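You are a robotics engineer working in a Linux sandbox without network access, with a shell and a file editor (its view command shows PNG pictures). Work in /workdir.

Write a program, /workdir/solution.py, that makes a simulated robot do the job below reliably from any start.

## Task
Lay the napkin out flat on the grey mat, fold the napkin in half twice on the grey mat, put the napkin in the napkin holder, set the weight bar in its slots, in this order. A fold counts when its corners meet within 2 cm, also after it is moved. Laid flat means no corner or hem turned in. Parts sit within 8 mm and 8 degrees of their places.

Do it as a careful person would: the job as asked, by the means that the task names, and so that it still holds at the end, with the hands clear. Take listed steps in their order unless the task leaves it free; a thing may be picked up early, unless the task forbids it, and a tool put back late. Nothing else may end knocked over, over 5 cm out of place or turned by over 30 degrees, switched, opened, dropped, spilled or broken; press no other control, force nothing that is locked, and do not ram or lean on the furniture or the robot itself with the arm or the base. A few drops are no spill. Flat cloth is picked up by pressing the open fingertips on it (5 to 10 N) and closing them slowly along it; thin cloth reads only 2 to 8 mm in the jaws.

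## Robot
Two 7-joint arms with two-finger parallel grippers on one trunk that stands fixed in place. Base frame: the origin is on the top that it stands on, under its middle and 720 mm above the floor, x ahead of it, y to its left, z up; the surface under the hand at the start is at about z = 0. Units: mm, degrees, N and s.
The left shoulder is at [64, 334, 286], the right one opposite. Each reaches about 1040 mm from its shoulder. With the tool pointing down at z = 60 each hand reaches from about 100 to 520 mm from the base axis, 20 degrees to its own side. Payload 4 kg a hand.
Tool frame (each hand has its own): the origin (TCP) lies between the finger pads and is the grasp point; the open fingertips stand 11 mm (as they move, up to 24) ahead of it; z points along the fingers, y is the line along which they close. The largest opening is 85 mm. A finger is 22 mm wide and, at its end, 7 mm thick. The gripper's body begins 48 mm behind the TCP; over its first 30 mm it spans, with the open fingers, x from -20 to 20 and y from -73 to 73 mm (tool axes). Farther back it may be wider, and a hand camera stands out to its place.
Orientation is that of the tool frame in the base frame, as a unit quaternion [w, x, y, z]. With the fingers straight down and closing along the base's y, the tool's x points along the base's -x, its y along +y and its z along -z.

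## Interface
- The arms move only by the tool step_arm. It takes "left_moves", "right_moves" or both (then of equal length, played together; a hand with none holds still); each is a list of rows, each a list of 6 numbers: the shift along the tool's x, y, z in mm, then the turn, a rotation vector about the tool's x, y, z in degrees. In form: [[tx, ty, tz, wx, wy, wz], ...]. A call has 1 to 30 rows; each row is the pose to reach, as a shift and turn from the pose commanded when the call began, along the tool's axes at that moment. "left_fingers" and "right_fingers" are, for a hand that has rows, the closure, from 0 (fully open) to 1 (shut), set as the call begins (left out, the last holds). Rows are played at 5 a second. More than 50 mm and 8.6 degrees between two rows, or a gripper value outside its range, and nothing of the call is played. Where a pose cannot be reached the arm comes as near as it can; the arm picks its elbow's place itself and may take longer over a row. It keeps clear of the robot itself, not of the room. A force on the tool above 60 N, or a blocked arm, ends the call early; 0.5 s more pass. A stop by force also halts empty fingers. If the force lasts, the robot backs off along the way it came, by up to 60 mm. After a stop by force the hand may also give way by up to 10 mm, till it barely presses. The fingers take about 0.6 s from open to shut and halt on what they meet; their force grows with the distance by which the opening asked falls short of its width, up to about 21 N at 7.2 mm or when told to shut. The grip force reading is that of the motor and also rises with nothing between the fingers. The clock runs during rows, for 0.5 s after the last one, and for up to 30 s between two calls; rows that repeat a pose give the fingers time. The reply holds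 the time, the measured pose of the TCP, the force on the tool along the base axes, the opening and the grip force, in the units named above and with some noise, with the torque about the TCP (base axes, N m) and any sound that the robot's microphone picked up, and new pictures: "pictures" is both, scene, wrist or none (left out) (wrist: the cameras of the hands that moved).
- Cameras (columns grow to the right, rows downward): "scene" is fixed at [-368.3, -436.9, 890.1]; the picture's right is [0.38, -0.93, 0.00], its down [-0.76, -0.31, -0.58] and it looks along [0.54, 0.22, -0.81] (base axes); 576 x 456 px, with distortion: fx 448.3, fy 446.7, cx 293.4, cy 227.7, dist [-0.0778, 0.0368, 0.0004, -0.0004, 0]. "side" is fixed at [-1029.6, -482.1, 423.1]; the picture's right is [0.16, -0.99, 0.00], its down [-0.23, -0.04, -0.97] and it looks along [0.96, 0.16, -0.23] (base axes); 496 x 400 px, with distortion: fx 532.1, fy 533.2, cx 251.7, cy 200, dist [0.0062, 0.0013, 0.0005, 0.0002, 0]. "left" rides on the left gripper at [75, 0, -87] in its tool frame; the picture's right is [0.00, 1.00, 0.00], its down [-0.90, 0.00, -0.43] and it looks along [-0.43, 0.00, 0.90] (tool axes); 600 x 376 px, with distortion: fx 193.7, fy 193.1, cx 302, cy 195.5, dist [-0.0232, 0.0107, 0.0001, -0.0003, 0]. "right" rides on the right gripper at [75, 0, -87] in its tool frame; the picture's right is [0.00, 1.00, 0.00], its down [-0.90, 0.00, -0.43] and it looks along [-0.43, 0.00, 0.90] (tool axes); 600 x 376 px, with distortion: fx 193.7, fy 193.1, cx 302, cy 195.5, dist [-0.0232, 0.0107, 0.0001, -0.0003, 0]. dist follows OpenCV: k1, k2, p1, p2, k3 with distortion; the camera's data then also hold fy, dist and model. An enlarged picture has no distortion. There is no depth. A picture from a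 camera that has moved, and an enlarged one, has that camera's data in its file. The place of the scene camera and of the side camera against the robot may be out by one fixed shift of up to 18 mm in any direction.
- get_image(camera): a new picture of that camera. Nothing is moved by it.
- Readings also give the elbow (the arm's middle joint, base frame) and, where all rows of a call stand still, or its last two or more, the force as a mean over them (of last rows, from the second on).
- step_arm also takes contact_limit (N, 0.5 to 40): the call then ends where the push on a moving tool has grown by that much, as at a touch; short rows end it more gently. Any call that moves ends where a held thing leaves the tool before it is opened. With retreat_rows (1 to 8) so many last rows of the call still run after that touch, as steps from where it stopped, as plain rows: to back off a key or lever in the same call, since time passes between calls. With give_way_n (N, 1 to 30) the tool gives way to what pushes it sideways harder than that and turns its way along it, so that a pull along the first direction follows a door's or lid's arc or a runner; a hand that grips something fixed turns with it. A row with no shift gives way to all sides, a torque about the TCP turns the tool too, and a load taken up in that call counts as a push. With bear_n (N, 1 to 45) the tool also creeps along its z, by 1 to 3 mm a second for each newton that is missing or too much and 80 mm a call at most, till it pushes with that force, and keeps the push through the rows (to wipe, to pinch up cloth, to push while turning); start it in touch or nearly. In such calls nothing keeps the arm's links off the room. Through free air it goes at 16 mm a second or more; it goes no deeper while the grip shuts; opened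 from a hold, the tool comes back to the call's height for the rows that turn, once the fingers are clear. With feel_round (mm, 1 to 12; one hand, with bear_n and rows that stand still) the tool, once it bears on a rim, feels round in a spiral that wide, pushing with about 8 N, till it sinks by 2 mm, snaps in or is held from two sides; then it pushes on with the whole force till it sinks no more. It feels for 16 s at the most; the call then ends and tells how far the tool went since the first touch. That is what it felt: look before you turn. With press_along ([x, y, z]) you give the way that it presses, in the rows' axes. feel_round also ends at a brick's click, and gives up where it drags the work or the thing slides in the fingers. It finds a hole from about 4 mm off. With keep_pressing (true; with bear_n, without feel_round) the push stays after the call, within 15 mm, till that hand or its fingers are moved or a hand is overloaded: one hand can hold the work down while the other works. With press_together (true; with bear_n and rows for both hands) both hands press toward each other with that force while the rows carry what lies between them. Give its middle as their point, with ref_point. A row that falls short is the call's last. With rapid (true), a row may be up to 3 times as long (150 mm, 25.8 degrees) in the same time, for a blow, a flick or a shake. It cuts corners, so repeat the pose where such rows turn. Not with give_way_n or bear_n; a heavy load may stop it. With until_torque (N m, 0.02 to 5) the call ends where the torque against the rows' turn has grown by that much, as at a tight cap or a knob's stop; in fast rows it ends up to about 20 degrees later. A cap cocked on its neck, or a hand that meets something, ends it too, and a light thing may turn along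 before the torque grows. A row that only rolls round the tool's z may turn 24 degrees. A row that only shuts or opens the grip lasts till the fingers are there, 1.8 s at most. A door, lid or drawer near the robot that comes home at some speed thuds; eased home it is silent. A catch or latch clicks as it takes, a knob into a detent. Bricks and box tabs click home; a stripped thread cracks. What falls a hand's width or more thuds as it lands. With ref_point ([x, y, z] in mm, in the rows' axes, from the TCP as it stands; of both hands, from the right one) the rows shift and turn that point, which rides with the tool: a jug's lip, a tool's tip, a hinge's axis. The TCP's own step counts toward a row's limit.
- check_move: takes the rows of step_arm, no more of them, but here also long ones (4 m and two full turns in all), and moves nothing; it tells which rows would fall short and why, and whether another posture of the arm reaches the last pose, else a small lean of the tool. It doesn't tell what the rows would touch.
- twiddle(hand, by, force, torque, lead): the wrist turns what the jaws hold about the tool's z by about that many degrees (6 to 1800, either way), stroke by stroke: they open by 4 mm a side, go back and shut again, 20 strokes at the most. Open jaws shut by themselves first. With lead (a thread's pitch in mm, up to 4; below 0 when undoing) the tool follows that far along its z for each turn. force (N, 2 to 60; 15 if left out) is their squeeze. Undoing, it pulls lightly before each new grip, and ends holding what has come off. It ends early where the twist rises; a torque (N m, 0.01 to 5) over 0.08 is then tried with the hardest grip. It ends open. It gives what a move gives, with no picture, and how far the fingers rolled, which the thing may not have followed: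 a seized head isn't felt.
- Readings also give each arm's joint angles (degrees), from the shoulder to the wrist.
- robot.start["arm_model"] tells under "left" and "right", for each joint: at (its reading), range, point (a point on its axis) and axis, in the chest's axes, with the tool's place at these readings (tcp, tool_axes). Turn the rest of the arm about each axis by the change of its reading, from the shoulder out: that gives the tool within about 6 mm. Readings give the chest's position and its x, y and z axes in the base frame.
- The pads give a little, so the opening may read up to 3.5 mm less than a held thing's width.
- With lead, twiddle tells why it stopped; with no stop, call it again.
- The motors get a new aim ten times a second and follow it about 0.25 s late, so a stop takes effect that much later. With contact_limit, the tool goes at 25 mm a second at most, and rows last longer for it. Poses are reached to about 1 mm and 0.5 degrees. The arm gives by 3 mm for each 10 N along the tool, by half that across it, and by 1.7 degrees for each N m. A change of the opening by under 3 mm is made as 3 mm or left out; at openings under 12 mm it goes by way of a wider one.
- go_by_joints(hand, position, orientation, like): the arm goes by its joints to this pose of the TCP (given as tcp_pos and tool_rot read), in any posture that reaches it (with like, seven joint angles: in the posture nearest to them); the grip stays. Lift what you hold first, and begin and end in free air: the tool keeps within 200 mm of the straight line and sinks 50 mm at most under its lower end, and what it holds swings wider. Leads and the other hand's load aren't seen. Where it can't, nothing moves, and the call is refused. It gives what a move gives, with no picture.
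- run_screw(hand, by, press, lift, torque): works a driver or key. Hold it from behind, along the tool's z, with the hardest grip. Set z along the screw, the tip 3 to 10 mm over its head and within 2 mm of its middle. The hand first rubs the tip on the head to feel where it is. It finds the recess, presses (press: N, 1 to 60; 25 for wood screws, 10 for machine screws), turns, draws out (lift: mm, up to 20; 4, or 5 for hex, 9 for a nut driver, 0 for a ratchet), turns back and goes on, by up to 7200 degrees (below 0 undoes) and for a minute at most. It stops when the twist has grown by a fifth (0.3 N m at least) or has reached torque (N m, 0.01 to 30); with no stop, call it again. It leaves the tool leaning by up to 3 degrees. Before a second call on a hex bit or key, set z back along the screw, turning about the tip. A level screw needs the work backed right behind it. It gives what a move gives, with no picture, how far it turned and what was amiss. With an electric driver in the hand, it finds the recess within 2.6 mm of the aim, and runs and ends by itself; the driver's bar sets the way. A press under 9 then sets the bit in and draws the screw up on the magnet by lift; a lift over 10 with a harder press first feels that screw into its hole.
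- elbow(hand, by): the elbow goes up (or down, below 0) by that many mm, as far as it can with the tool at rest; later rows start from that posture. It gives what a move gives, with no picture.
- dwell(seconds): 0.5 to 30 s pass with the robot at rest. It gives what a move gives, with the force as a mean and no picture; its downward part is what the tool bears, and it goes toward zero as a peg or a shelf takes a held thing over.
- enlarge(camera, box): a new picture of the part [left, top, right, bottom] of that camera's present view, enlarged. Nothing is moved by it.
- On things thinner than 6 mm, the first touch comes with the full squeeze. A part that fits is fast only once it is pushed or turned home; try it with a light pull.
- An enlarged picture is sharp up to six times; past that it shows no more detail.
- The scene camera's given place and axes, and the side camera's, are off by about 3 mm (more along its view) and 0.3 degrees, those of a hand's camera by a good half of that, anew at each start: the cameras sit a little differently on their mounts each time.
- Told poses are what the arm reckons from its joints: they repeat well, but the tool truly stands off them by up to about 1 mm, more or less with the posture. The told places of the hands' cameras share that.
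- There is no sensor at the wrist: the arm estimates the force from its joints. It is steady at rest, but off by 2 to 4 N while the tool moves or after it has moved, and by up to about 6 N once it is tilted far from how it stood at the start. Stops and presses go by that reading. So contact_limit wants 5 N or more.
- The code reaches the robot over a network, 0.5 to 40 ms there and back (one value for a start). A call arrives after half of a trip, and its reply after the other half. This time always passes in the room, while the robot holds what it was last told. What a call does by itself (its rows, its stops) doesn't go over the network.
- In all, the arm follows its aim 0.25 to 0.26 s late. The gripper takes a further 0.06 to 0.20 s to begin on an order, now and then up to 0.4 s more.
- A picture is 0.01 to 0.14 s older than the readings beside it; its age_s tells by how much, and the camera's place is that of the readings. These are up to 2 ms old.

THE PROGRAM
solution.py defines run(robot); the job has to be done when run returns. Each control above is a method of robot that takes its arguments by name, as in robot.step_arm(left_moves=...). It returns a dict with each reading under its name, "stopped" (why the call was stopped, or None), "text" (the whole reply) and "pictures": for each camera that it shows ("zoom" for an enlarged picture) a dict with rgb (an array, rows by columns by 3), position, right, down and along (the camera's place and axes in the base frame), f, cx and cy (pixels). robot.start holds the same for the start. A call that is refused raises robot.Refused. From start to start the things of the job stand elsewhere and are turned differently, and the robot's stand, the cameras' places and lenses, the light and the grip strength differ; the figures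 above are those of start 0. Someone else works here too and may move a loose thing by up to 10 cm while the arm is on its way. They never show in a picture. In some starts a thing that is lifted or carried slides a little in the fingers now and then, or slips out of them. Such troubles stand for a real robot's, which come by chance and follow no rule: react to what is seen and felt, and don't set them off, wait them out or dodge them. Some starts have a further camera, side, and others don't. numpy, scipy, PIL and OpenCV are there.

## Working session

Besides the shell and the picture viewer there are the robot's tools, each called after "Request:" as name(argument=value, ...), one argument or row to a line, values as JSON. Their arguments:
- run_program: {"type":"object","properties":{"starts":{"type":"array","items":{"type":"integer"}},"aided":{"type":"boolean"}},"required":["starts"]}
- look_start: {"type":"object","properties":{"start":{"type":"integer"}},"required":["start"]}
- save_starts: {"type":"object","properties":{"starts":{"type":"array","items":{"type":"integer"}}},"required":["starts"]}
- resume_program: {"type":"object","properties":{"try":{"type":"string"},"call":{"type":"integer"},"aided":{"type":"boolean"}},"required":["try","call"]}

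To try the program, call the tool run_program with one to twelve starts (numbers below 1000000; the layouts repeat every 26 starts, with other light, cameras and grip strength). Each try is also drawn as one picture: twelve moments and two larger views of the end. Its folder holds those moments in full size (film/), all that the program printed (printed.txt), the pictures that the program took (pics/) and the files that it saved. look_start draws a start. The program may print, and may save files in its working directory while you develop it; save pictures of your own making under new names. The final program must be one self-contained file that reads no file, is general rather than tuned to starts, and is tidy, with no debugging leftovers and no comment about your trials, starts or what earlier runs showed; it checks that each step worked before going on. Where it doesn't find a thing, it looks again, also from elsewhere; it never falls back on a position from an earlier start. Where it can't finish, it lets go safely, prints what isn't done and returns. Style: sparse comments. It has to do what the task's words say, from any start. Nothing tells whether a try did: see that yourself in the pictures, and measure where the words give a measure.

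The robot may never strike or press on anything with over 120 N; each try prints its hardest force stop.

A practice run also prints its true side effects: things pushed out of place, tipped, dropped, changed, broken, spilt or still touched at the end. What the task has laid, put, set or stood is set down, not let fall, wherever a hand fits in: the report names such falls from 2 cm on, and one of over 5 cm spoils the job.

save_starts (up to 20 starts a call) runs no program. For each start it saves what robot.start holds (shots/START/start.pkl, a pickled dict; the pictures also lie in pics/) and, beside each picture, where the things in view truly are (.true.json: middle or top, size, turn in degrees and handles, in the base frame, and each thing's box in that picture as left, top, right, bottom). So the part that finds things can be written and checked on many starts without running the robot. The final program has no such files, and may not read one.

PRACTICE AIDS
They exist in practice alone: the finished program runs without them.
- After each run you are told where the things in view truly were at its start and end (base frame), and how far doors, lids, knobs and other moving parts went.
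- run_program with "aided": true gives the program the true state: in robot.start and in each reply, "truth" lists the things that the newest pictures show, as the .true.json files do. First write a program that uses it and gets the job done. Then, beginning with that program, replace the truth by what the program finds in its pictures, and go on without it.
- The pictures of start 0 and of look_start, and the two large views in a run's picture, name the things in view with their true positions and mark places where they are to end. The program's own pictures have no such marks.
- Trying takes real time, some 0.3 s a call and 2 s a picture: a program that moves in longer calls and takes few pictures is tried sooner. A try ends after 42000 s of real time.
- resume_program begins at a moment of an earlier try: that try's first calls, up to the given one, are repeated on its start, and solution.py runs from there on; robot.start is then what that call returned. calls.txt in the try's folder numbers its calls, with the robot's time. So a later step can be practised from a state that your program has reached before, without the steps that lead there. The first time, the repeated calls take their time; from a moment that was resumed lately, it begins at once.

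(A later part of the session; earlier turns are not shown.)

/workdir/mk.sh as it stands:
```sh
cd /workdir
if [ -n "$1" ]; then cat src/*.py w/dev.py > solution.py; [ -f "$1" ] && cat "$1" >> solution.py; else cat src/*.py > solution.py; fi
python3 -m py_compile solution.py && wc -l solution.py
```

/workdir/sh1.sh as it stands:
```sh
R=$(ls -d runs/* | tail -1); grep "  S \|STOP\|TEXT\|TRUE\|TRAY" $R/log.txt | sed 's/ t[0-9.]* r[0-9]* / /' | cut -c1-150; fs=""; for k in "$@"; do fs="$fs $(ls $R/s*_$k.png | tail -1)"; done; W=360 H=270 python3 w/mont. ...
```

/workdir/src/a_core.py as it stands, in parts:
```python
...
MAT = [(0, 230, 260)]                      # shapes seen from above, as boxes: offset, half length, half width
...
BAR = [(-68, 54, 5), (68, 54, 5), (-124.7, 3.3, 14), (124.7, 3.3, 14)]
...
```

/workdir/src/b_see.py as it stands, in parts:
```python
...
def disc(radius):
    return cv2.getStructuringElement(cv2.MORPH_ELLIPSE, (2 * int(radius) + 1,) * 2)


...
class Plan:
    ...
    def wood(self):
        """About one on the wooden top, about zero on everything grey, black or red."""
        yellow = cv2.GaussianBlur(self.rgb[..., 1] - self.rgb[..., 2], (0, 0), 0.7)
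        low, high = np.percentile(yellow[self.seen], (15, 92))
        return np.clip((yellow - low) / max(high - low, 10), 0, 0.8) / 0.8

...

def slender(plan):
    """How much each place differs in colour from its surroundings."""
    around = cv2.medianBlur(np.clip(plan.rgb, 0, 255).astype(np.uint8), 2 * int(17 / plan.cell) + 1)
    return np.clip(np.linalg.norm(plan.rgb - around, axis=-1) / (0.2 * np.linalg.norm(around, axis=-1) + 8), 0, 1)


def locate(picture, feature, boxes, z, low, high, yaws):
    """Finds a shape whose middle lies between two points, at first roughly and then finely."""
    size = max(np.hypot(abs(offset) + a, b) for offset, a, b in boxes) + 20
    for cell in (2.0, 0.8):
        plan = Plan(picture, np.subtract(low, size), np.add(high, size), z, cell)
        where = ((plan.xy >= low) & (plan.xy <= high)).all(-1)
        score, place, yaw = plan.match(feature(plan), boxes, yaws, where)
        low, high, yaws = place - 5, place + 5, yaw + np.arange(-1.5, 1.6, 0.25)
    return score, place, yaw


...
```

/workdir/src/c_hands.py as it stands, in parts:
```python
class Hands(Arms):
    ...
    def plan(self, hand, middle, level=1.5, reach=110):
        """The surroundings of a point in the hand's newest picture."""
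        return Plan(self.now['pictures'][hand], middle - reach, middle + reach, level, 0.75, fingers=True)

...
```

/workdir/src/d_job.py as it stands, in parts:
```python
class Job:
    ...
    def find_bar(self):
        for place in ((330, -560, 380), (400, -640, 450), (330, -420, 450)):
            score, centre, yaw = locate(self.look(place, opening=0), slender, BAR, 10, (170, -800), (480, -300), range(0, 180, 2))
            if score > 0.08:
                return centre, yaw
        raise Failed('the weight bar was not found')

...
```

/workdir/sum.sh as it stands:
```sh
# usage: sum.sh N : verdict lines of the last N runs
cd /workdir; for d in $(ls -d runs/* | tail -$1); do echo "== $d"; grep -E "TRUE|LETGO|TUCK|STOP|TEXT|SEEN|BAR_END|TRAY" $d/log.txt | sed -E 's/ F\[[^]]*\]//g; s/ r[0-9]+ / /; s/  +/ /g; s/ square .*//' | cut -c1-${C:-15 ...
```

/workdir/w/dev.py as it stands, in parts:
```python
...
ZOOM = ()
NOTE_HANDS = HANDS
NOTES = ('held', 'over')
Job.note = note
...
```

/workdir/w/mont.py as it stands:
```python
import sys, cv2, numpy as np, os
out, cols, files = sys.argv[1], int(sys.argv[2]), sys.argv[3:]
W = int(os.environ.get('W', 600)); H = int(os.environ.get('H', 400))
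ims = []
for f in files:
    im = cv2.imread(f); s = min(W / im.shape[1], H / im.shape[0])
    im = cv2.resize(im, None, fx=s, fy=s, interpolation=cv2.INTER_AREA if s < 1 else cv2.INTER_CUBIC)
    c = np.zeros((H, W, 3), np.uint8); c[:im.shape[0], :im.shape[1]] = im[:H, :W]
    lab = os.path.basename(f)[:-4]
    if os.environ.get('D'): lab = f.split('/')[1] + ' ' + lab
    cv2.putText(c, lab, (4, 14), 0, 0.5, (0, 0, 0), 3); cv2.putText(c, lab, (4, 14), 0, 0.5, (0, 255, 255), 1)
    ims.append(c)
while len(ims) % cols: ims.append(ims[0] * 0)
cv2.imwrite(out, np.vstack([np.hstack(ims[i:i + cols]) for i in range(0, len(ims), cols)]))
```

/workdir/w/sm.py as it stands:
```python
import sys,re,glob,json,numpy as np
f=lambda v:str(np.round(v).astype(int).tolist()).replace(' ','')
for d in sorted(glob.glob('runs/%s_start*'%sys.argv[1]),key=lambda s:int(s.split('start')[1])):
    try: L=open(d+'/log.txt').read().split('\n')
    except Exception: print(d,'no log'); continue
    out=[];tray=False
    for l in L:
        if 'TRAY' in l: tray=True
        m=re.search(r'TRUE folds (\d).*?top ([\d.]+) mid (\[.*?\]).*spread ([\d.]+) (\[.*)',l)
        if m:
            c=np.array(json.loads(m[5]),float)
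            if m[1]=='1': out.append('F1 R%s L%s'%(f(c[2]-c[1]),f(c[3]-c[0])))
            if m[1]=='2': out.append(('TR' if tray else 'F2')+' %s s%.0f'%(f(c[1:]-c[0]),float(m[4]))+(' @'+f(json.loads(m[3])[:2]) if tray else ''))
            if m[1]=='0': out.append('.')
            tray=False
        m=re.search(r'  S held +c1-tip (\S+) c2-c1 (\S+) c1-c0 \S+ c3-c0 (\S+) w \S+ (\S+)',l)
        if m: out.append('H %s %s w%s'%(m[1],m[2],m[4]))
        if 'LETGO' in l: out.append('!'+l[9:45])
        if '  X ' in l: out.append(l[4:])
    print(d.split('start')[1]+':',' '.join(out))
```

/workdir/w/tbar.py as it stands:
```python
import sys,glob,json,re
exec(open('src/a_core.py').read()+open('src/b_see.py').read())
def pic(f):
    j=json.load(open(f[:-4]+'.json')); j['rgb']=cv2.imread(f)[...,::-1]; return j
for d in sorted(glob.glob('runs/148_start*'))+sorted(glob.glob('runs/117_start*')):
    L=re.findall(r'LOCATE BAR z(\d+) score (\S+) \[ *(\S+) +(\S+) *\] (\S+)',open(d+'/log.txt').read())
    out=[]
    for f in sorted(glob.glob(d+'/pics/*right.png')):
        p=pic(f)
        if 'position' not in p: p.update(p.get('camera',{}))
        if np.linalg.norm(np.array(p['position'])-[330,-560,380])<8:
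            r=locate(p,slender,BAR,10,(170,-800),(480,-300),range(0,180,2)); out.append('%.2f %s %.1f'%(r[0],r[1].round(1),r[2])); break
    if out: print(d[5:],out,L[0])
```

```bash
cd /workdir && python3 - <<'E'
s=open('src/b_see.py').read()
a=s.index("def slender"); b=s.index("def locate")
s=s[:a]+'''def slender(mat):
    """Marks what is narrow: on the wood by its want of yellow, on the mat by its brightness."""
    def feature(plan):
        grey = plan.rgb.mean(-1)
        around = cv2.medianBlur(np.clip(grey, 0, 255).astype(np.uint8), 2 * int(17 / plan.cell) + 1) + 1.0
        on_mat = (np.abs(plan.xy - mat) < np.add(MAT[0][1:], 3)).all(-1)
        return np.where(on_mat, np.clip(2 * np.abs(grey / around - 1), 0, 0.5),
                        cv2.morphologyEx(plan.wood(), cv2.MORPH_BLACKHAT, disc(10 / plan.cell)))
    return feature


'''+s[b:]
open('src/b_see.py','w').write(s)
s=open('src/d_job.py').read()
s=s.replace(", slender, BAR",", slender(self.mat), BAR")
open('src/d_job.py','w').write(s)
E
sed -i 's/locate(p,slender,/locate(p,slender(np.array([182,-180])),/' w/tbar.py; python3 w/tbar.py; sed -i "s/^NOTES = ('held', 'over')/NOTES = ('held', 'around')/; s/^NOTE_HANDS = HANDS/NOTE_HANDS = ('left',)/" w/dev.py; sed -i "s/m=re.search(r'  S held .*/m=re.search(r'  S held +c1-tip (\\\\S+) c2-c1 (\\\\S+) c1-c0 \\\\S+ c3-c0 (\\\\S+) w (\\\\S+ \\\\S+)',l)/" w/sm.py; grep "S held" w/sm.py; sh mk.sh dev
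```

```text
148_start0 ['0.24 [ 296.7 -522.1] 67.2'] ('10', '0.23', '297.1', '-519.7', '67.50')
148_start11 ['0.30 [ 295.1 -573.7] 103.2'] ('10', '0.30', '295.1', '-573.7', '103.25')
148_start2 ['0.31 [ 272.3 -564.1] 96.5'] ('10', '0.30', '272.3', '-563.7', '96.50')
148_start3 ['0.25 [ 291.9 -532.5] 97.5'] ('10', '0.23', '291.9', '-530.1', '97.50')
148_start4 ['0.33 [ 282.3 -642.5] 79.2'] ('10', '0.33', '282.3', '-642.5', '79.25')
148_start8 ['0.18 [ 277.9 -433.7] 85.8'] ('10', '0.15', '271.5', '-570.1', '89.50')
148_start9 ['0.29 [ 271.9 -536.9] 91.0'] ('10', '0.26', '271.9', '-536.1', '91.00')
        m=re.search(r'  S held +c1-tip (\S+) c2-c1 (\S+) c1-c0 \S+ c3-c0 (\S+) w (\S+ \S+)',l)
1111 solution.py
```

Request:
run_program(
  starts=[1,3,5,7,8,13,15,16,17,18,19,20],
  aided=true,
)

```text
start 1: the program ran to its end; ended at 247 s after 126 calls; force stops 0; side effects: none; picture: runs/158_start1/film.png
truly, at the start (base frame, mm): napkin middle [239.0, -159.0, 11.0], its own corners [[129.0, 10.0, 8.0], [87.0, -256.0, 1.0], [210.0, -273.0, 13.0], [341.0, -21.0, 1.0]], 53% lying open; grey mat top [182.0, -180.0, 0.0], turned -90.0 degrees; napkin holder top [100.0, -580.0, 4.0], turned -90.0 degrees; weight bar middle [267.0, -630.0, 17.0], turned 90.0 degrees; napkin holder middle [100.0, -580.0, 21.0], turned -90.0 degrees
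truly, at the end (base frame, mm): napkin middle [107.0, -580.0, 8.0], its own corners [[194.0, -662.0, 5.0], [179.0, -678.0, 9.0], [202.0, -676.0, 10.0], [199.0, -669.0, 5.0]], 27% lying open; grey mat top [182.0, -180.0, 0.0], turned -90.0 degrees; napkin holder top [100.0, -580.0, 4.0], turned -90.0 degrees; weight bar middle [100.0, -579.0, 35.0], turned 90.0 degrees; napkin holder middle [100.0, -580.0, 21.0], turned -90.0 degrees

start 3: the program ran to its end; ended at 234 s after 123 calls; force stops 0; side effects: none; picture: runs/158_start3/film.png
truly, at the start (base frame, mm): napkin middle [221.0, -142.0, 11.0], its own corners [[81.0, -4.0, 1.0], [103.0, -277.0, 1.0], [221.0, -274.0, 2.0], [278.0, 8.0, 2.0]], 53% lying open; napkin holder top [100.0, -580.0, 4.0], turned -90.0 degrees; weight bar middle [293.0, -529.0, 17.0], turned -82.0 degrees
truly, at the end (base frame, mm): napkin middle [89.0, -584.0, 8.0], its own corners [[177.0, -678.0, 5.0], [161.0, -675.0, 11.0], [176.0, -674.0, 13.0], [177.0, -683.0, 5.0]], 26% lying open; grey mat top [182.0, -180.0, 0.0], turned -90.0 degrees; napkin holder top [100.0, -580.0, 4.0], turned -90.0 degrees; weight bar middle [100.0, -582.0, 35.0], turned -90.0 degrees; napkin holder middle [100.0, -580.0, 21.0], turned -90.0 degrees

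start 5: the program ran to its end; ended at 281 s after 148 calls; force stops 0; side effects: none; picture: runs/158_start5/film.png
truly, at the start (base frame, mm): napkin middle [235.0, -65.0, 12.0], its own corners [[85.0, 71.0, 14.0], [97.0, -201.0, 1.0], [256.0, -192.0, 2.0], [367.0, 108.0, 3.0]], 56% lying open; grey mat top [182.0, -130.0, 0.0], turned -90.0 degrees; napkin holder top [100.0, -530.0, 4.0], turned -90.0 degrees; weight bar middle [296.0, -474.0, 17.0], turned -77.0 degrees; napkin holder middle [100.0, -530.0, 21.0], turned -90.0 degrees
truly, at the end (base frame, mm): napkin middle [94.0, -525.0, 8.0], its own corners [[176.0, -605.0, 5.0], [187.0, -614.0, 9.0], [201.0, -611.0, 9.0], [178.0, -613.0, 6.0]], 28% lying open; grey mat top [182.0, -130.0, 0.0], turned -90.0 degrees; napkin holder top [100.0, -530.0, 4.0], turned -90.0 degrees; weight bar middle [100.0, -534.0, 59.0], turned -88.0 degrees; napkin holder middle [100.0, -530.0, 21.0], turned -90.0 degrees
the fingers are empty

start 7: the program ran to its end; ended at 187 s after 98 calls; force stops 0; side effects: none; picture: runs/158_start7/film.png
truly, at the start (base frame, mm): napkin middle [267.0, -108.0, 11.0], its own corners [[80.0, -24.0, 1.0], [197.0, -272.0, 1.0], [341.0, -230.0, 4.0], [317.0, 104.0, 4.0]], 58% lying open; grey mat top [182.0, -180.0, 0.0], turned -90.0 degrees; napkin holder top [100.0, -580.0, 4.0], turned -90.0 degrees; weight bar middle [271.0, -450.0, 17.0], turned -79.0 degrees
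truly, at the end (base frame, mm): napkin middle [329.0, -34.0, 6.0], its own corners [[425.0, 72.0, 1.0], [260.0, -142.0, 1.0], [426.0, 72.0, 10.0], [426.0, 77.0, 2.0]], 30% lying open; grey mat top [182.0, -180.0, 0.0], turned -90.0 degrees; napkin holder top [100.0, -580.0, 4.0], turned -90.0 degrees; weight bar middle [271.0, -450.0, 17.0], turned -79.0 degrees; napkin holder middle [100.0, -580.0, 21.0], turned -90.0 degrees

start 8: the program ran to its end; ended at 234 s after 120 calls; force stops 0; side effects: none; picture: runs/158_start8/film.png
truly, at the start (base frame, mm): napkin middle [208.0, -118.0, 11.0], its own corners [[108.0, 52.0, 1.0], [57.0, -217.0, 1.0], [187.0, -249.0, 6.0], [298.0, 14.0, 1.0]], 52% lying open; grey mat top [182.0, -180.0, 0.0], turned -90.0 degrees; napkin holder top [100.0, -580.0, 4.0], turned -90.0 degrees; weight bar middle [275.0, -477.0, 17.0], turned -91.0 degrees; napkin holder middle [100.0, -580.0, 21.0], turned -90.0 degrees
truly, at the end (base frame, mm): napkin middle [104.0, -585.0, 8.0], its own corners [[196.0, -676.0, 5.0], [186.0, -684.0, 6.0], [195.0, -648.0, 7.0], [193.0, -670.0, 6.0]], 26% lying open; grey mat top [182.0, -180.0, 0.0], turned -90.0 degrees; napkin holder top [100.0, -580.0, 4.0], turned -90.0 degrees; weight bar middle [100.0, -581.0, 35.0], turned -90.0 degrees; napkin holder middle [100.0, -580.0, 21.0], turned -90.0 degrees

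start 13: the program ran to its end; ended at 237 s after 125 calls; force stops 0; side effects: none; picture: runs/158_start13/film.png
truly, at the start (base frame, mm): napkin middle [233.0, -118.0, 10.0], its own corners [[52.0, -37.0, 1.0], [171.0, -284.0, 1.0], [328.0, -260.0, 4.0], [222.0, 45.0, 1.0]], 53% lying open; grey mat top [182.0, -180.0, 0.0], turned -90.0 degrees; napkin holder top [100.0, -580.0, 4.0], turned -90.0 degrees; weight bar middle [298.0, -532.0, 17.0], turned -82.0 degrees; napkin holder middle [100.0, -580.0, 21.0], turned -90.0 degrees
truly, at the end (base frame, mm): napkin middle [93.0, -586.0, 7.0], its own corners [[179.0, -672.0, 5.0], [174.0, -677.0, 8.0], [196.0, -675.0, 6.0], [158.0, -692.0, 5.0]], 28% lying open; grey mat top [182.0, -180.0, 0.0], turned -90.0 degrees; napkin holder top [100.0, -580.0, 4.0], turned -90.0 degrees; weight bar middle [99.0, -581.0, 35.0], turned -90.0 degrees; napkin holder middle [100.0, -580.0, 21.0], turned -90.0 degrees

start 15: the program ran to its end; ended at 251 s after 134 calls; force stops 0; side effects: none; picture: runs/158_start15/film.png
truly, at the start (base frame, mm): napkin middle [253.0, -35.0, 11.0], its own corners [[91.0, 86.0, 1.0], [154.0, -182.0, 1.0], [311.0, -185.0, 3.0], [283.0, 127.0, 2.0]], 54% lying open; grey mat top [182.0, -180.0, 0.0], turned -90.0 degrees; napkin holder top [100.0, -580.0, 4.0], turned -90.0 degrees; weight bar middle [294.0, -616.0, 17.0], turned -77.0 degrees
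truly, at the end (base frame, mm): napkin middle [106.0, -583.0, 7.0], its own corners [[194.0, -661.0, 5.0], [175.0, -683.0, 8.0], [204.0, -678.0, 9.0], [196.0, -671.0, 5.0]], 28% lying open; grey mat top [182.0, -180.0, 0.0], turned -90.0 degrees; napkin holder top [100.0, -580.0, 4.0], turned -90.0 degrees; weight bar middle [100.0, -581.0, 35.0], turned -90.0 degrees; napkin holder middle [100.0, -580.0, 21.0], turned -90.0 degrees
the fingers are empty

start 16: the program ran to its end; ended at 267 s after 143 calls; force stops 0; side effects: none; picture: runs/158_start16/film.png
truly, at the start (base frame, mm): napkin middle [270.0, -94.0, 10.0], its own corners [[187.0, 85.0, 1.0], [112.0, -180.0, 1.0], [231.0, -221.0, 9.0], [381.0, 42.0, 1.0]], 54% lying open; grey mat top [182.0, -180.0, 0.0], turned -90.0 degrees; napkin holder top [100.0, -580.0, 4.0], turned -90.0 degrees; weight bar middle [282.0, -525.0, 17.0], turned 96.0 degrees; napkin holder middle [100.0, -580.0, 21.0], turned -90.0 degrees
truly, at the end (base frame, mm): napkin middle [105.0, -608.0, 14.0], its own corners [[137.0, -713.0, 20.0], [122.0, -717.0, 31.0], [148.0, -734.0, 26.0], [129.0, -722.0, 10.0]], 27% lying open; grey mat top [182.0, -180.0, 0.0], turned -90.0 degrees; napkin holder top [33.0, -589.0, 4.0], turned -84.0 degrees; weight bar middle [161.0, -538.0, 20.0], turned 98.0 degrees; fittings case leaflet middle [404.0, -480.0, -172.0], turned -90.0 degrees
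the fingers are empty
the fingers are empty
the fingers are empty

start 17: the program ran to its end; ended at 246 s after 123 calls; force stops 0; side effects: none; picture: runs/158_start17/film.png
truly, at the start (base frame, mm): napkin middle [255.0, -62.0, 9.0], its own corners [[172.0, 120.0, 8.0], [97.0, -141.0, 1.0], [232.0, -210.0, 8.0], [345.0, 53.0, 9.0]], 54% lying open; grey mat top [182.0, -180.0, 0.0], turned -90.0 degrees; napkin holder top [100.0, -580.0, 4.0], turned -90.0 degrees; weight bar middle [300.0, -514.0, 17.0], turned -86.0 degrees; napkin holder middle [100.0, -580.0, 21.0], turned -90.0 degrees
truly, at the end (base frame, mm): napkin middle [90.0, -583.0, 8.0], its own corners [[170.0, -664.0, 5.0], [176.0, -676.0, 9.0], [195.0, -676.0, 7.0], [172.0, -675.0, 5.0]], 28% lying open; grey mat top [182.0, -180.0, 0.0], turned -90.0 degrees; napkin holder top [100.0, -580.0, 4.0], turned -90.0 degrees; weight bar middle [99.0, -581.0, 35.0], turned -90.0 degrees; napkin holder middle [100.0, -580.0, 21.0], turned -90.0 degrees

start 18: the program ran to its end; ended at 241 s after 121 calls; force stops 0; side effects: none; picture: runs/158_start18/film.png
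truly, at the start (base frame, mm): napkin middle [263.0, -122.0, 10.0], its own corners [[116.0, 21.0, 1.0], [142.0, -254.0, 1.0], [280.0, -261.0, 6.0], [336.0, 53.0, 28.0]], 55% lying open; grey mat top [182.0, -180.0, 0.0], turned -90.0 degrees; napkin holder top [100.0, -580.0, 4.0], turned -90.0 degrees; weight bar middle [272.0, -606.0, 17.0], turned -97.0 degrees
truly, at the end (base frame, mm): napkin middle [97.0, -593.0, 8.0], its own corners [[179.0, -686.0, 5.0], [167.0, -694.0, 13.0], [174.0, -694.0, 13.0], [177.0, -693.0, 5.0]], 26% lying open; grey mat top [182.0, -180.0, 0.0], turned -90.0 degrees; napkin holder top [100.0, -580.0, 4.0], turned -90.0 degrees; weight bar middle [99.0, -581.0, 35.0], turned -90.0 degrees; napkin holder middle [100.0, -580.0, 21.0], turned -90.0 degrees

start 19: the program ran to its end; ended at 239 s after 124 calls; force stops 0; side effects: none; picture: runs/158_start19/film.png
truly, at the start (base frame, mm): napkin middle [184.0, -84.0, 11.0], its own corners [[92.0, 95.0, 5.0], [24.0, -170.0, 1.0], [146.0, -222.0, 12.0], [303.0, 55.0, 9.0]], 53% lying open; grey mat top [182.0, -180.0, 0.0], turned -90.0 degrees; napkin holder top [100.0, -580.0, 4.0], turned -90.0 degrees; weight bar middle [279.0, -460.0, 17.0], turned 82.0 degrees
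truly, at the end (base frame, mm): napkin middle [342.0, -24.0, 6.0], its own corners [[421.0, 64.0, 2.0], [454.0, 27.0, 13.0], [435.0, 13.0, 2.0], [433.0, 53.0, 1.0]], 25% lying open; grey mat top [182.0, -180.0, 0.0], turned -90.0 degrees; napkin holder top [100.0, -580.0, 4.0], turned -90.0 degrees; weight bar middle [296.0, -409.0, 17.0], turned 75.0 degrees; napkin holder middle [100.0, -580.0, 21.0], turned -90.0 degrees
the fingers are empty

start 20: the program ran to its end; ended at 247 s after 124 calls; force stops 0; side effects: none; picture: runs/158_start20/film.png
truly, at the start (base frame, mm): napkin middle [206.0, -129.0, 11.0], its own corners [[112.0, 58.0, 1.0], [46.0, -214.0, 1.0], [200.0, -282.0, 4.0], [368.0, 8.0, 4.0]], 58% lying open; grey mat top [182.0, -180.0, 0.0], turned -90.0 degrees; napkin holder top [100.0, -580.0, 4.0], turned -90.0 degrees; weight bar middle [277.0, -476.0, 17.0], turned -90.0 degrees
truly, at the end (base frame, mm): napkin middle [98.0, -589.0, 7.0], its own corners [[181.0, -678.0, 5.0], [160.0, -694.0, 16.0], [176.0, -694.0, 14.0], [178.0, -686.0, 5.0]], 27% lying open; grey mat top [182.0, -180.0, 0.0], turned -90.0 degrees; napkin holder top [100.0, -580.0, 4.0], turned -90.0 degrees; weight bar middle [101.0, -580.0, 35.0], turned -90.0 degrees; napkin holder middle [100.0, -580.0, 21.0], turned -90.0 degrees
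```

```bash
cd /workdir && python3 w/sm.py 158
```

```text
1: . . . . . F1 R[4,3,-1] L[6,2,-2] H [19,-20,19] [-1,-1,1] w2.2 2.2 F2 [[9,10,6],[11,16,4],[8,1,1]] s20 TR [[-15,-16,4],[8,-14,5],[5,-7,0]] s23 @[107,-580]
3: . . . . . F1 R[4,2,-1] L[8,1,-2] H [6,-18,16] [-4,-2,2] w2.0 2.0 F2 [[1,-5,5],[0,1,5],[7,-1,0]] s9 TR [[-16,3,6],[-1,4,7],[0,-5,0]] s19 @[89,-584]
5: . . . . . F1 R[8,6,-2] L[6,5,-1] !the fingers are empty F1 R[-2,2,1] L[6,3,-1] H [19,-19,17] [-1,-3,3] w2.1 2.1 F2 [[7,11,2],[2,21,0],[7,1,0]] s21 TR [[11,-9,4],[25,-6,4],[2,-8,1]] s26 @[94,-525]
7: . . . . . F1 R[7,5,-1] L[1,5,1] H [5,-33,-3] [16,13,21] w1.1 1.7 F2 [[-165,-214,0],[1,0,9],[1,5,1]] s275
8: . . . . . F1 R[-7,5,1] L[-5,2,0] H [22,-19,19] [-38,-4,10] w2.1 2.1 F2 [[-2,6,5],[-27,3,1],[-5,-4,1]] s27 TR [[-10,-8,1],[-1,28,2],[-3,6,1]] s37 @[104,-585]
13: . . . . . F1 R[4,-6,0] L[12,-19,-2] H [18,-13,12] [-3,-9,9] w2.0 2.0 F2 [[2,0,4],[0,20,0],[20,-19,0]] s44 TR [[-5,-5,3],[17,-3,1],[-21,-20,0]] s42 @[93,-586]
15: . . . . . F1 R[7,4,-2] L[9,-4,-4] H [21,-18,17] [-2,-3,4] w2.0 2.0 F2 [[12,0,5],[14,12,1],[11,-3,0]] s18 TR [[-19,-22,3],[10,-17,4],[2,-10,0]] s29 @[106,-583] !the fingers are empty TR [[-19,-22,3],[10,-17,4],[2,-10,0]] s29 @[106,-583]
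16: . . . . . !the fingers are empty . F1 R[10,7,-4] L[2,-13,0] H [16,-19,18] [-1,0,1] w1.9 1.9 F2 [[-1,12,6],[-2,21,2],[2,-16,1]] s37 TR [[-15,-4,11],[11,-21,6],[-8,-9,-10]] s32 @[105,-608] !the fingers are empty TR [[-15,-4,11],[11,-21,6],[-8,-9,-10]] s32 @[105,-608] !the fingers are empty
17: . . . . . F1 R[10,4,-3] L[11,3,-2] H [17,-19,17] [-2,-4,5] w2.0 2.0 F2 [[15,10,5],[16,23,2],[12,0,0]] s28 TR [[6,-12,4],[26,-12,2],[2,-11,0]] s29 @[90,-582]
18: . . . . . F1 R[8,5,-1] L[5,4,-1] H [19,-18,17] [-2,-1,2] w2.0 2.0 F2 [[4,5,4],[6,8,3],[6,3,1]] s10 TR [[-12,-8,8],[-5,-8,8],[-2,-7,0]] s16 @[98,-593]
19: . . . . . F1 R[5,1,0] L[6,3,-1] !the fingers are empty F1 R[-21,7,-2] L[7,2,-1] H [40,-13,-6] [-17,13,4] w2.0 2.8 F2 [[33,-37,11],[14,-51,0],[12,-11,-1]] s53
20: . . . . . F1 R[6,3,-1] L[6,2,-1] H [19,-18,16] [-1,-3,4] w2.1 2.1 F2 [[11,5,6],[11,17,4],[6,1,1]] s21 TR [[-21,-16,11],[-5,-16,9],[-3,-8,0]] s29 @[98,-589]
```

```bash
cd /workdir && fs=""; for s in 1 3 5 7 8 13 15 16 17 18 19 20; do fs="$fs $(ls runs/158_start$s/s*aroundl.png | head -1)"; done; D=1 W=360 H=270 python3 w/mont.py w/m0.png 4 $fs; for s in 5 7 19; do grep "take_short\|pinch:\|settle\|LETGO" runs/158_start$s/log.txt | sed -n '/take_short/,$p' | sed -E 's/ t[0-9.]* r[0-9]* / /; s/\|.*//' | sed -n '3,13p'; echo; done
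```

```text
pinch:1          l[238,-267,1] F[-2,2,7] w2.1 r[307,-364,59] F[0,2,0] w63.9 
take_short_:5    l[241,-263,45] F[-2,1,0] w1.5 r[307,-364,59] F[0,2,0] w63.9 
take_short_:3    l[240,-264,44] F[-2,1,0] w1.5 r[269,-314,33] F[-2,0,2] w63.9 
take_short_:3    l[240,-264,44] F[-2,1,0] w1.5 r[267,-270,32] F[-1,-1,3] w63.9 
take_short_:2    l[237,-266,28] F[-1,0,0] w1.5 r[294,-268,24] F[-3,-1,3] w44.4 
take_short_:2    l[234,-266,13] F[-1,1,-1] w1.5 r[295,-275,18] F[-2,2,3] w24.0 
take_short_:1    l[234,-266,13] F[-1,1,0] w1.5 r[294,-282,13] F[0,7,16] w1.5 
take_short_:1    l[234,-266,13] F[-2,1,0] w39.6 r[293,-282,13] F[-1,6,16] w1.5 
take_short_:14   l[237,-215,124] F[-1,0,-1] w63.6 r[294,-282,13] F[-1,5,17] w1.5 
take_short_:7    l[237,-215,124] F[-1,0,-1] w63.6 r[295,-254,55] F[-1,2,0] w1.5 
take_short_:5    l[246,-255,73] F[-1,1,-2] w63.6 r[296,-254,55] F[0,2,-1] w1.5 

pinch:1          l[254,-257,1] F[-1,0,8] w1.7 r[328,-351,60] F[1,1,0] w64.1 
take_short_:5    l[255,-253,44] F[-1,-1,-2] w1.7 r[328,-351,60] F[1,1,0] w64.1 
take_short_:3    l[256,-253,44] F[-2,-1,-1] w1.7 r[284,-303,32] F[0,1,1] w64.1 
take_short_:3    l[256,-253,44] F[-2,-1,-1] w1.7 r[283,-258,33] F[0,0,1] w64.1 
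take_short_:2    l[253,-255,29] F[-1,0,0] w1.7 r[310,-257,24] F[-1,0,2] w44.0 
take_short_:2    l[249,-255,12] F[1,1,0] w1.7 r[311,-264,18] F[0,1,3] w24.1 
take_short_:1    l[249,-255,12] F[0,0,0] w1.7 r[310,-272,9] F[0,1,2] w1.7 
take_short_:1    l[249,-255,12] F[0,0,0] w39.5 r[310,-272,9] F[0,1,2] w1.7 
take_short_:14   l[252,-205,125] F[-1,-1,-1] w64.7 r[310,-272,9] F[0,1,2] w1.7 
take_short_:7    l[252,-205,124] F[-1,-1,-1] w64.7 r[311,-240,60] F[1,1,-1] w1.7 
take_short_:5    l[262,-245,73] F[0,0,0] w64.7 r[311,-240,60] F[1,1,-2] w1.7 

pinch:1          l[253,-257,1] F[-2,1,7] w2.0 r[323,-354,59] F[-1,2,-1] w64.4 
take_short_:5    l[253,-254,44] F[0,1,-2] w1.5 r[323,-354,59] F[-1,2,-1] w64.4 
take_short_:3    l[253,-254,44] F[0,1,-2] w1.5 r[280,-305,34] F[0,2,0] w64.0 
take_short_:4    l[253,-254,44] F[0,1,-2] w1.5 r[281,-260,32] F[-2,1,2] w64.8 
take_short_:2    l[251,-256,28] F[0,0,-2] w1.5 r[308,-259,25] F[-2,0,2] w45.2 
take_short_:2    l[247,-255,12] F[0,-2,-1] w1.5 r[309,-266,17] F[1,3,2] w25.6 
take_short_:1    l[247,-255,12] F[-1,-2,-1] w1.5 r[307,-272,15] F[2,6,20] w2.0 
take_short_:1    l[247,-255,13] F[-1,-2,-1] w39.6 r[307,-272,15] F[1,2,24] w2.0 
take_short_:14   l[252,-206,125] F[0,0,0] w63.6 r[307,-273,15] F[0,3,21] w2.0 
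take_short_:7    l[251,-206,124] F[0,0,0] w63.6 r[310,-243,52] F[-2,0,-1] w2.0 
take_short_:5    l[259,-246,73] F[0,-1,-1] w63.6 r[310,-243,52] F[-2,0,-1] w2.0 
```

View /workdir/w/m0.png

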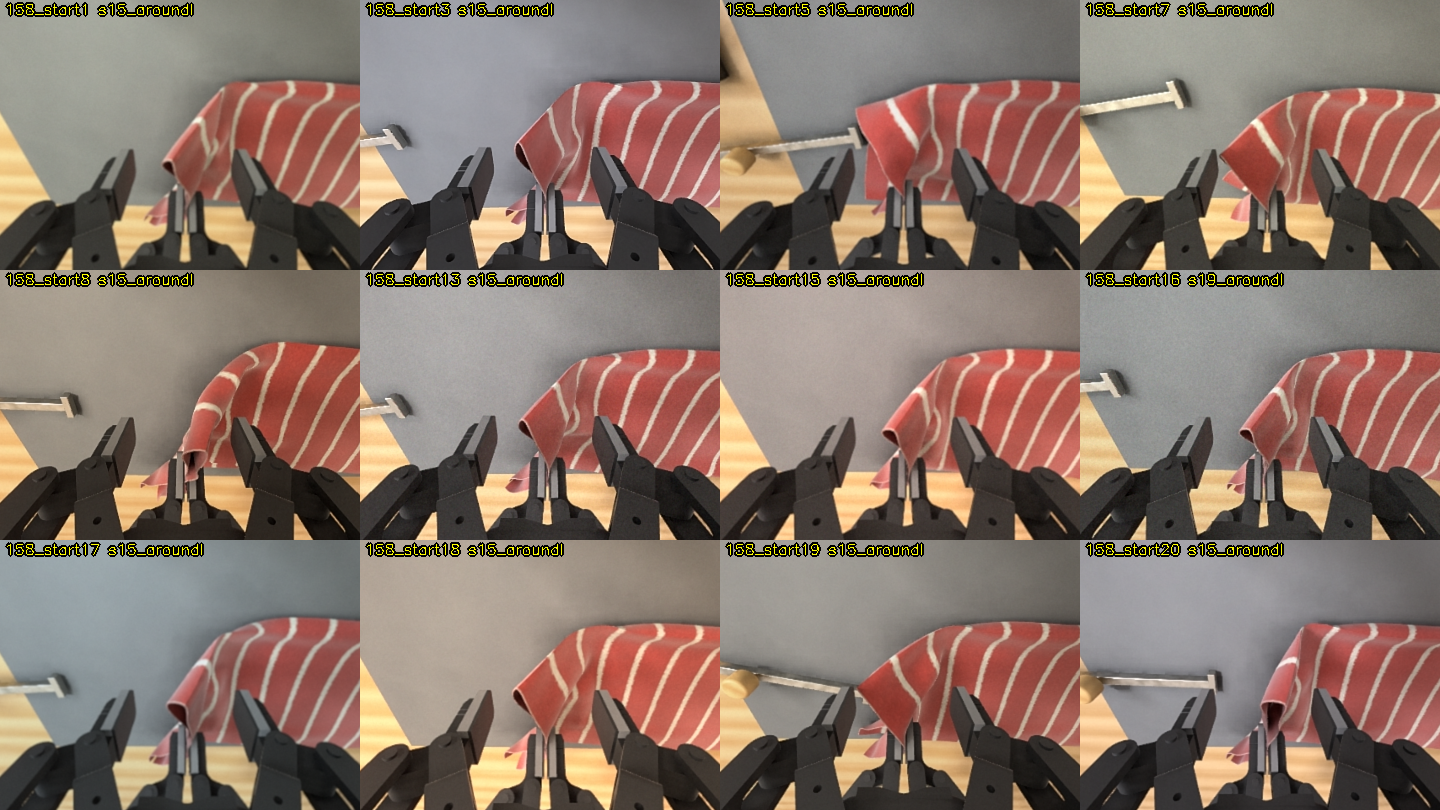

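```bash
cd /workdir
fs=""; for s in 1 3 5 8 13 15 16 17 18 20; do fs="$fs $(ls runs/158_start$s/s*tray.png | head -1)"; done; D=1 W=300 H=300 python3 w/mont.py w/m0.png 5 $fs; grep -h "LOCATE HOLDER\|TRAY" runs/158_start16/log.txt | head -4;  for s in 1 3 17; do grep "put_away" runs/158_start$s/log.txt | sed -E 's/ t[0-9.]* r[0-9]* l[^r]*/ /' | tail -4 | cut -c1-160; done
```

```text
   LOCATE HOLDER z20 score 0.51 [  97.9 -580.1] 0.00
   LOCATE HOLDER z20 score 0.45 [  96.5 -581.1] 0.00
   TRAY middle [  98.7 -615.1] turn -24.5 len [205.0, 183.0, 184.0, 143.0] truth [105.0, -608.0, 14.0]
   TRAY middle [  98.6 -615. ] turn -25.9 len [207.0, 184.0, 184.0, 142.0] truth [105.0, -608.0, 14.0]
put_away:5       r[301,-168,88] F[-1,-1,1] w1.4 | [[401,-55,1],[413,-64,5],[416,-52,5],[408,-55,1]] 0.2 105.0
put_away:16      r[371,-599,90] F[-1,-2,0] w1.4 | [[491,-526,1],[501,-538,5],[507,-527,5],[499,-528,1]] 0.21 104.0
put_away:18      r[22,-578,27] F[1,-2,-1] w1.4 | [[194,-662,5],[179,-678,9],[202,-676,10],[199,-669,5]] 0.26 40.0
put_away:1       r[22,-578,28] F[0,-1,0] w43.9 | [[194,-662,5],[179,-678,9],[202,-676,10],[199,-669,5]] 0.27 30.0
put_away:5       r[303,-179,87] F[1,-2,2] w2.4 | [[391,-63,1],[390,-80,8],[390,-65,9],[398,-65,1]] 0.18 112.0
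put_away:16      r[367,-604,92] F[1,0,2] w2.4 | [[495,-556,1],[487,-569,8],[494,-557,9],[501,-561,1]] 0.17 116.0
put_away:18      r[18,-581,26] F[2,-1,3] w2.4 | [[177,-678,5],[161,-675,11],[176,-674,13],[177,-683,5]] 0.24 72.0
put_away:1       r[18,-581,27] F[1,-1,3] w44.0 | [[177,-678,5],[161,-675,11],[176,-674,12],[177,-683,5]] 0.26 34.0
put_away:5       r[304,-166,87] F[2,1,-1] w2.4 | [[388,-63,1],[402,-58,5],[405,-40,3],[400,-63,1]] 0.22 111.0
put_away:16      r[369,-600,91] F[1,1,-2] w2.4 | [[488,-559,1],[504,-561,5],[514,-547,3],[498,-564,1]] 0.21 114.0
put_away:18      r[16,-583,28] F[1,0,1] w2.4 | [[170,-664,5],[176,-676,10],[196,-676,7],[172,-675,5]] 0.26 69.0
put_away:1       r[16,-583,27] F[0,-1,1] w44.4 | [[170,-664,5],[176,-676,9],[196,-676,7],[172,-675,5]] 0.28 26.0
```

View /workdir/w/m0.png

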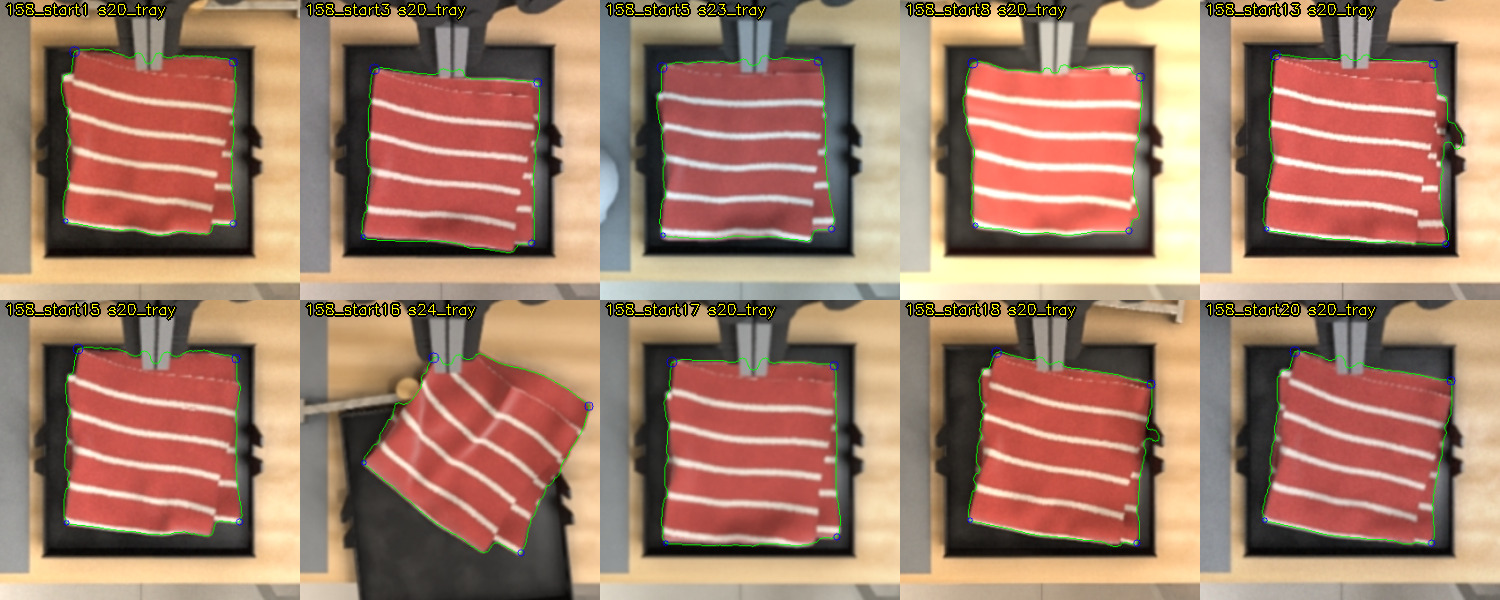

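```bash
cd /workdir && fs=""; for rs in 158_start1 158_start8 158_start13 158_start16 148_start10 148_start14 148_start5 148_start11; do n=$(awk '/SEEN/{n++} /TRUE folds 1/{print n; exit}' runs/$rs/log.txt); f=$(ls runs/$rs/s*survey.png | sed -n ${n}p); python3 -c "
import cv2
im=cv2.imread('$f'); cv2.imwrite('w/$rs.png', im[185:365,85:385])"; fs="$fs w/$rs.png"; done; W=600 H=360 python3 w/mont.py w/m0.png 2 $fs
```

```text
(no output)
```

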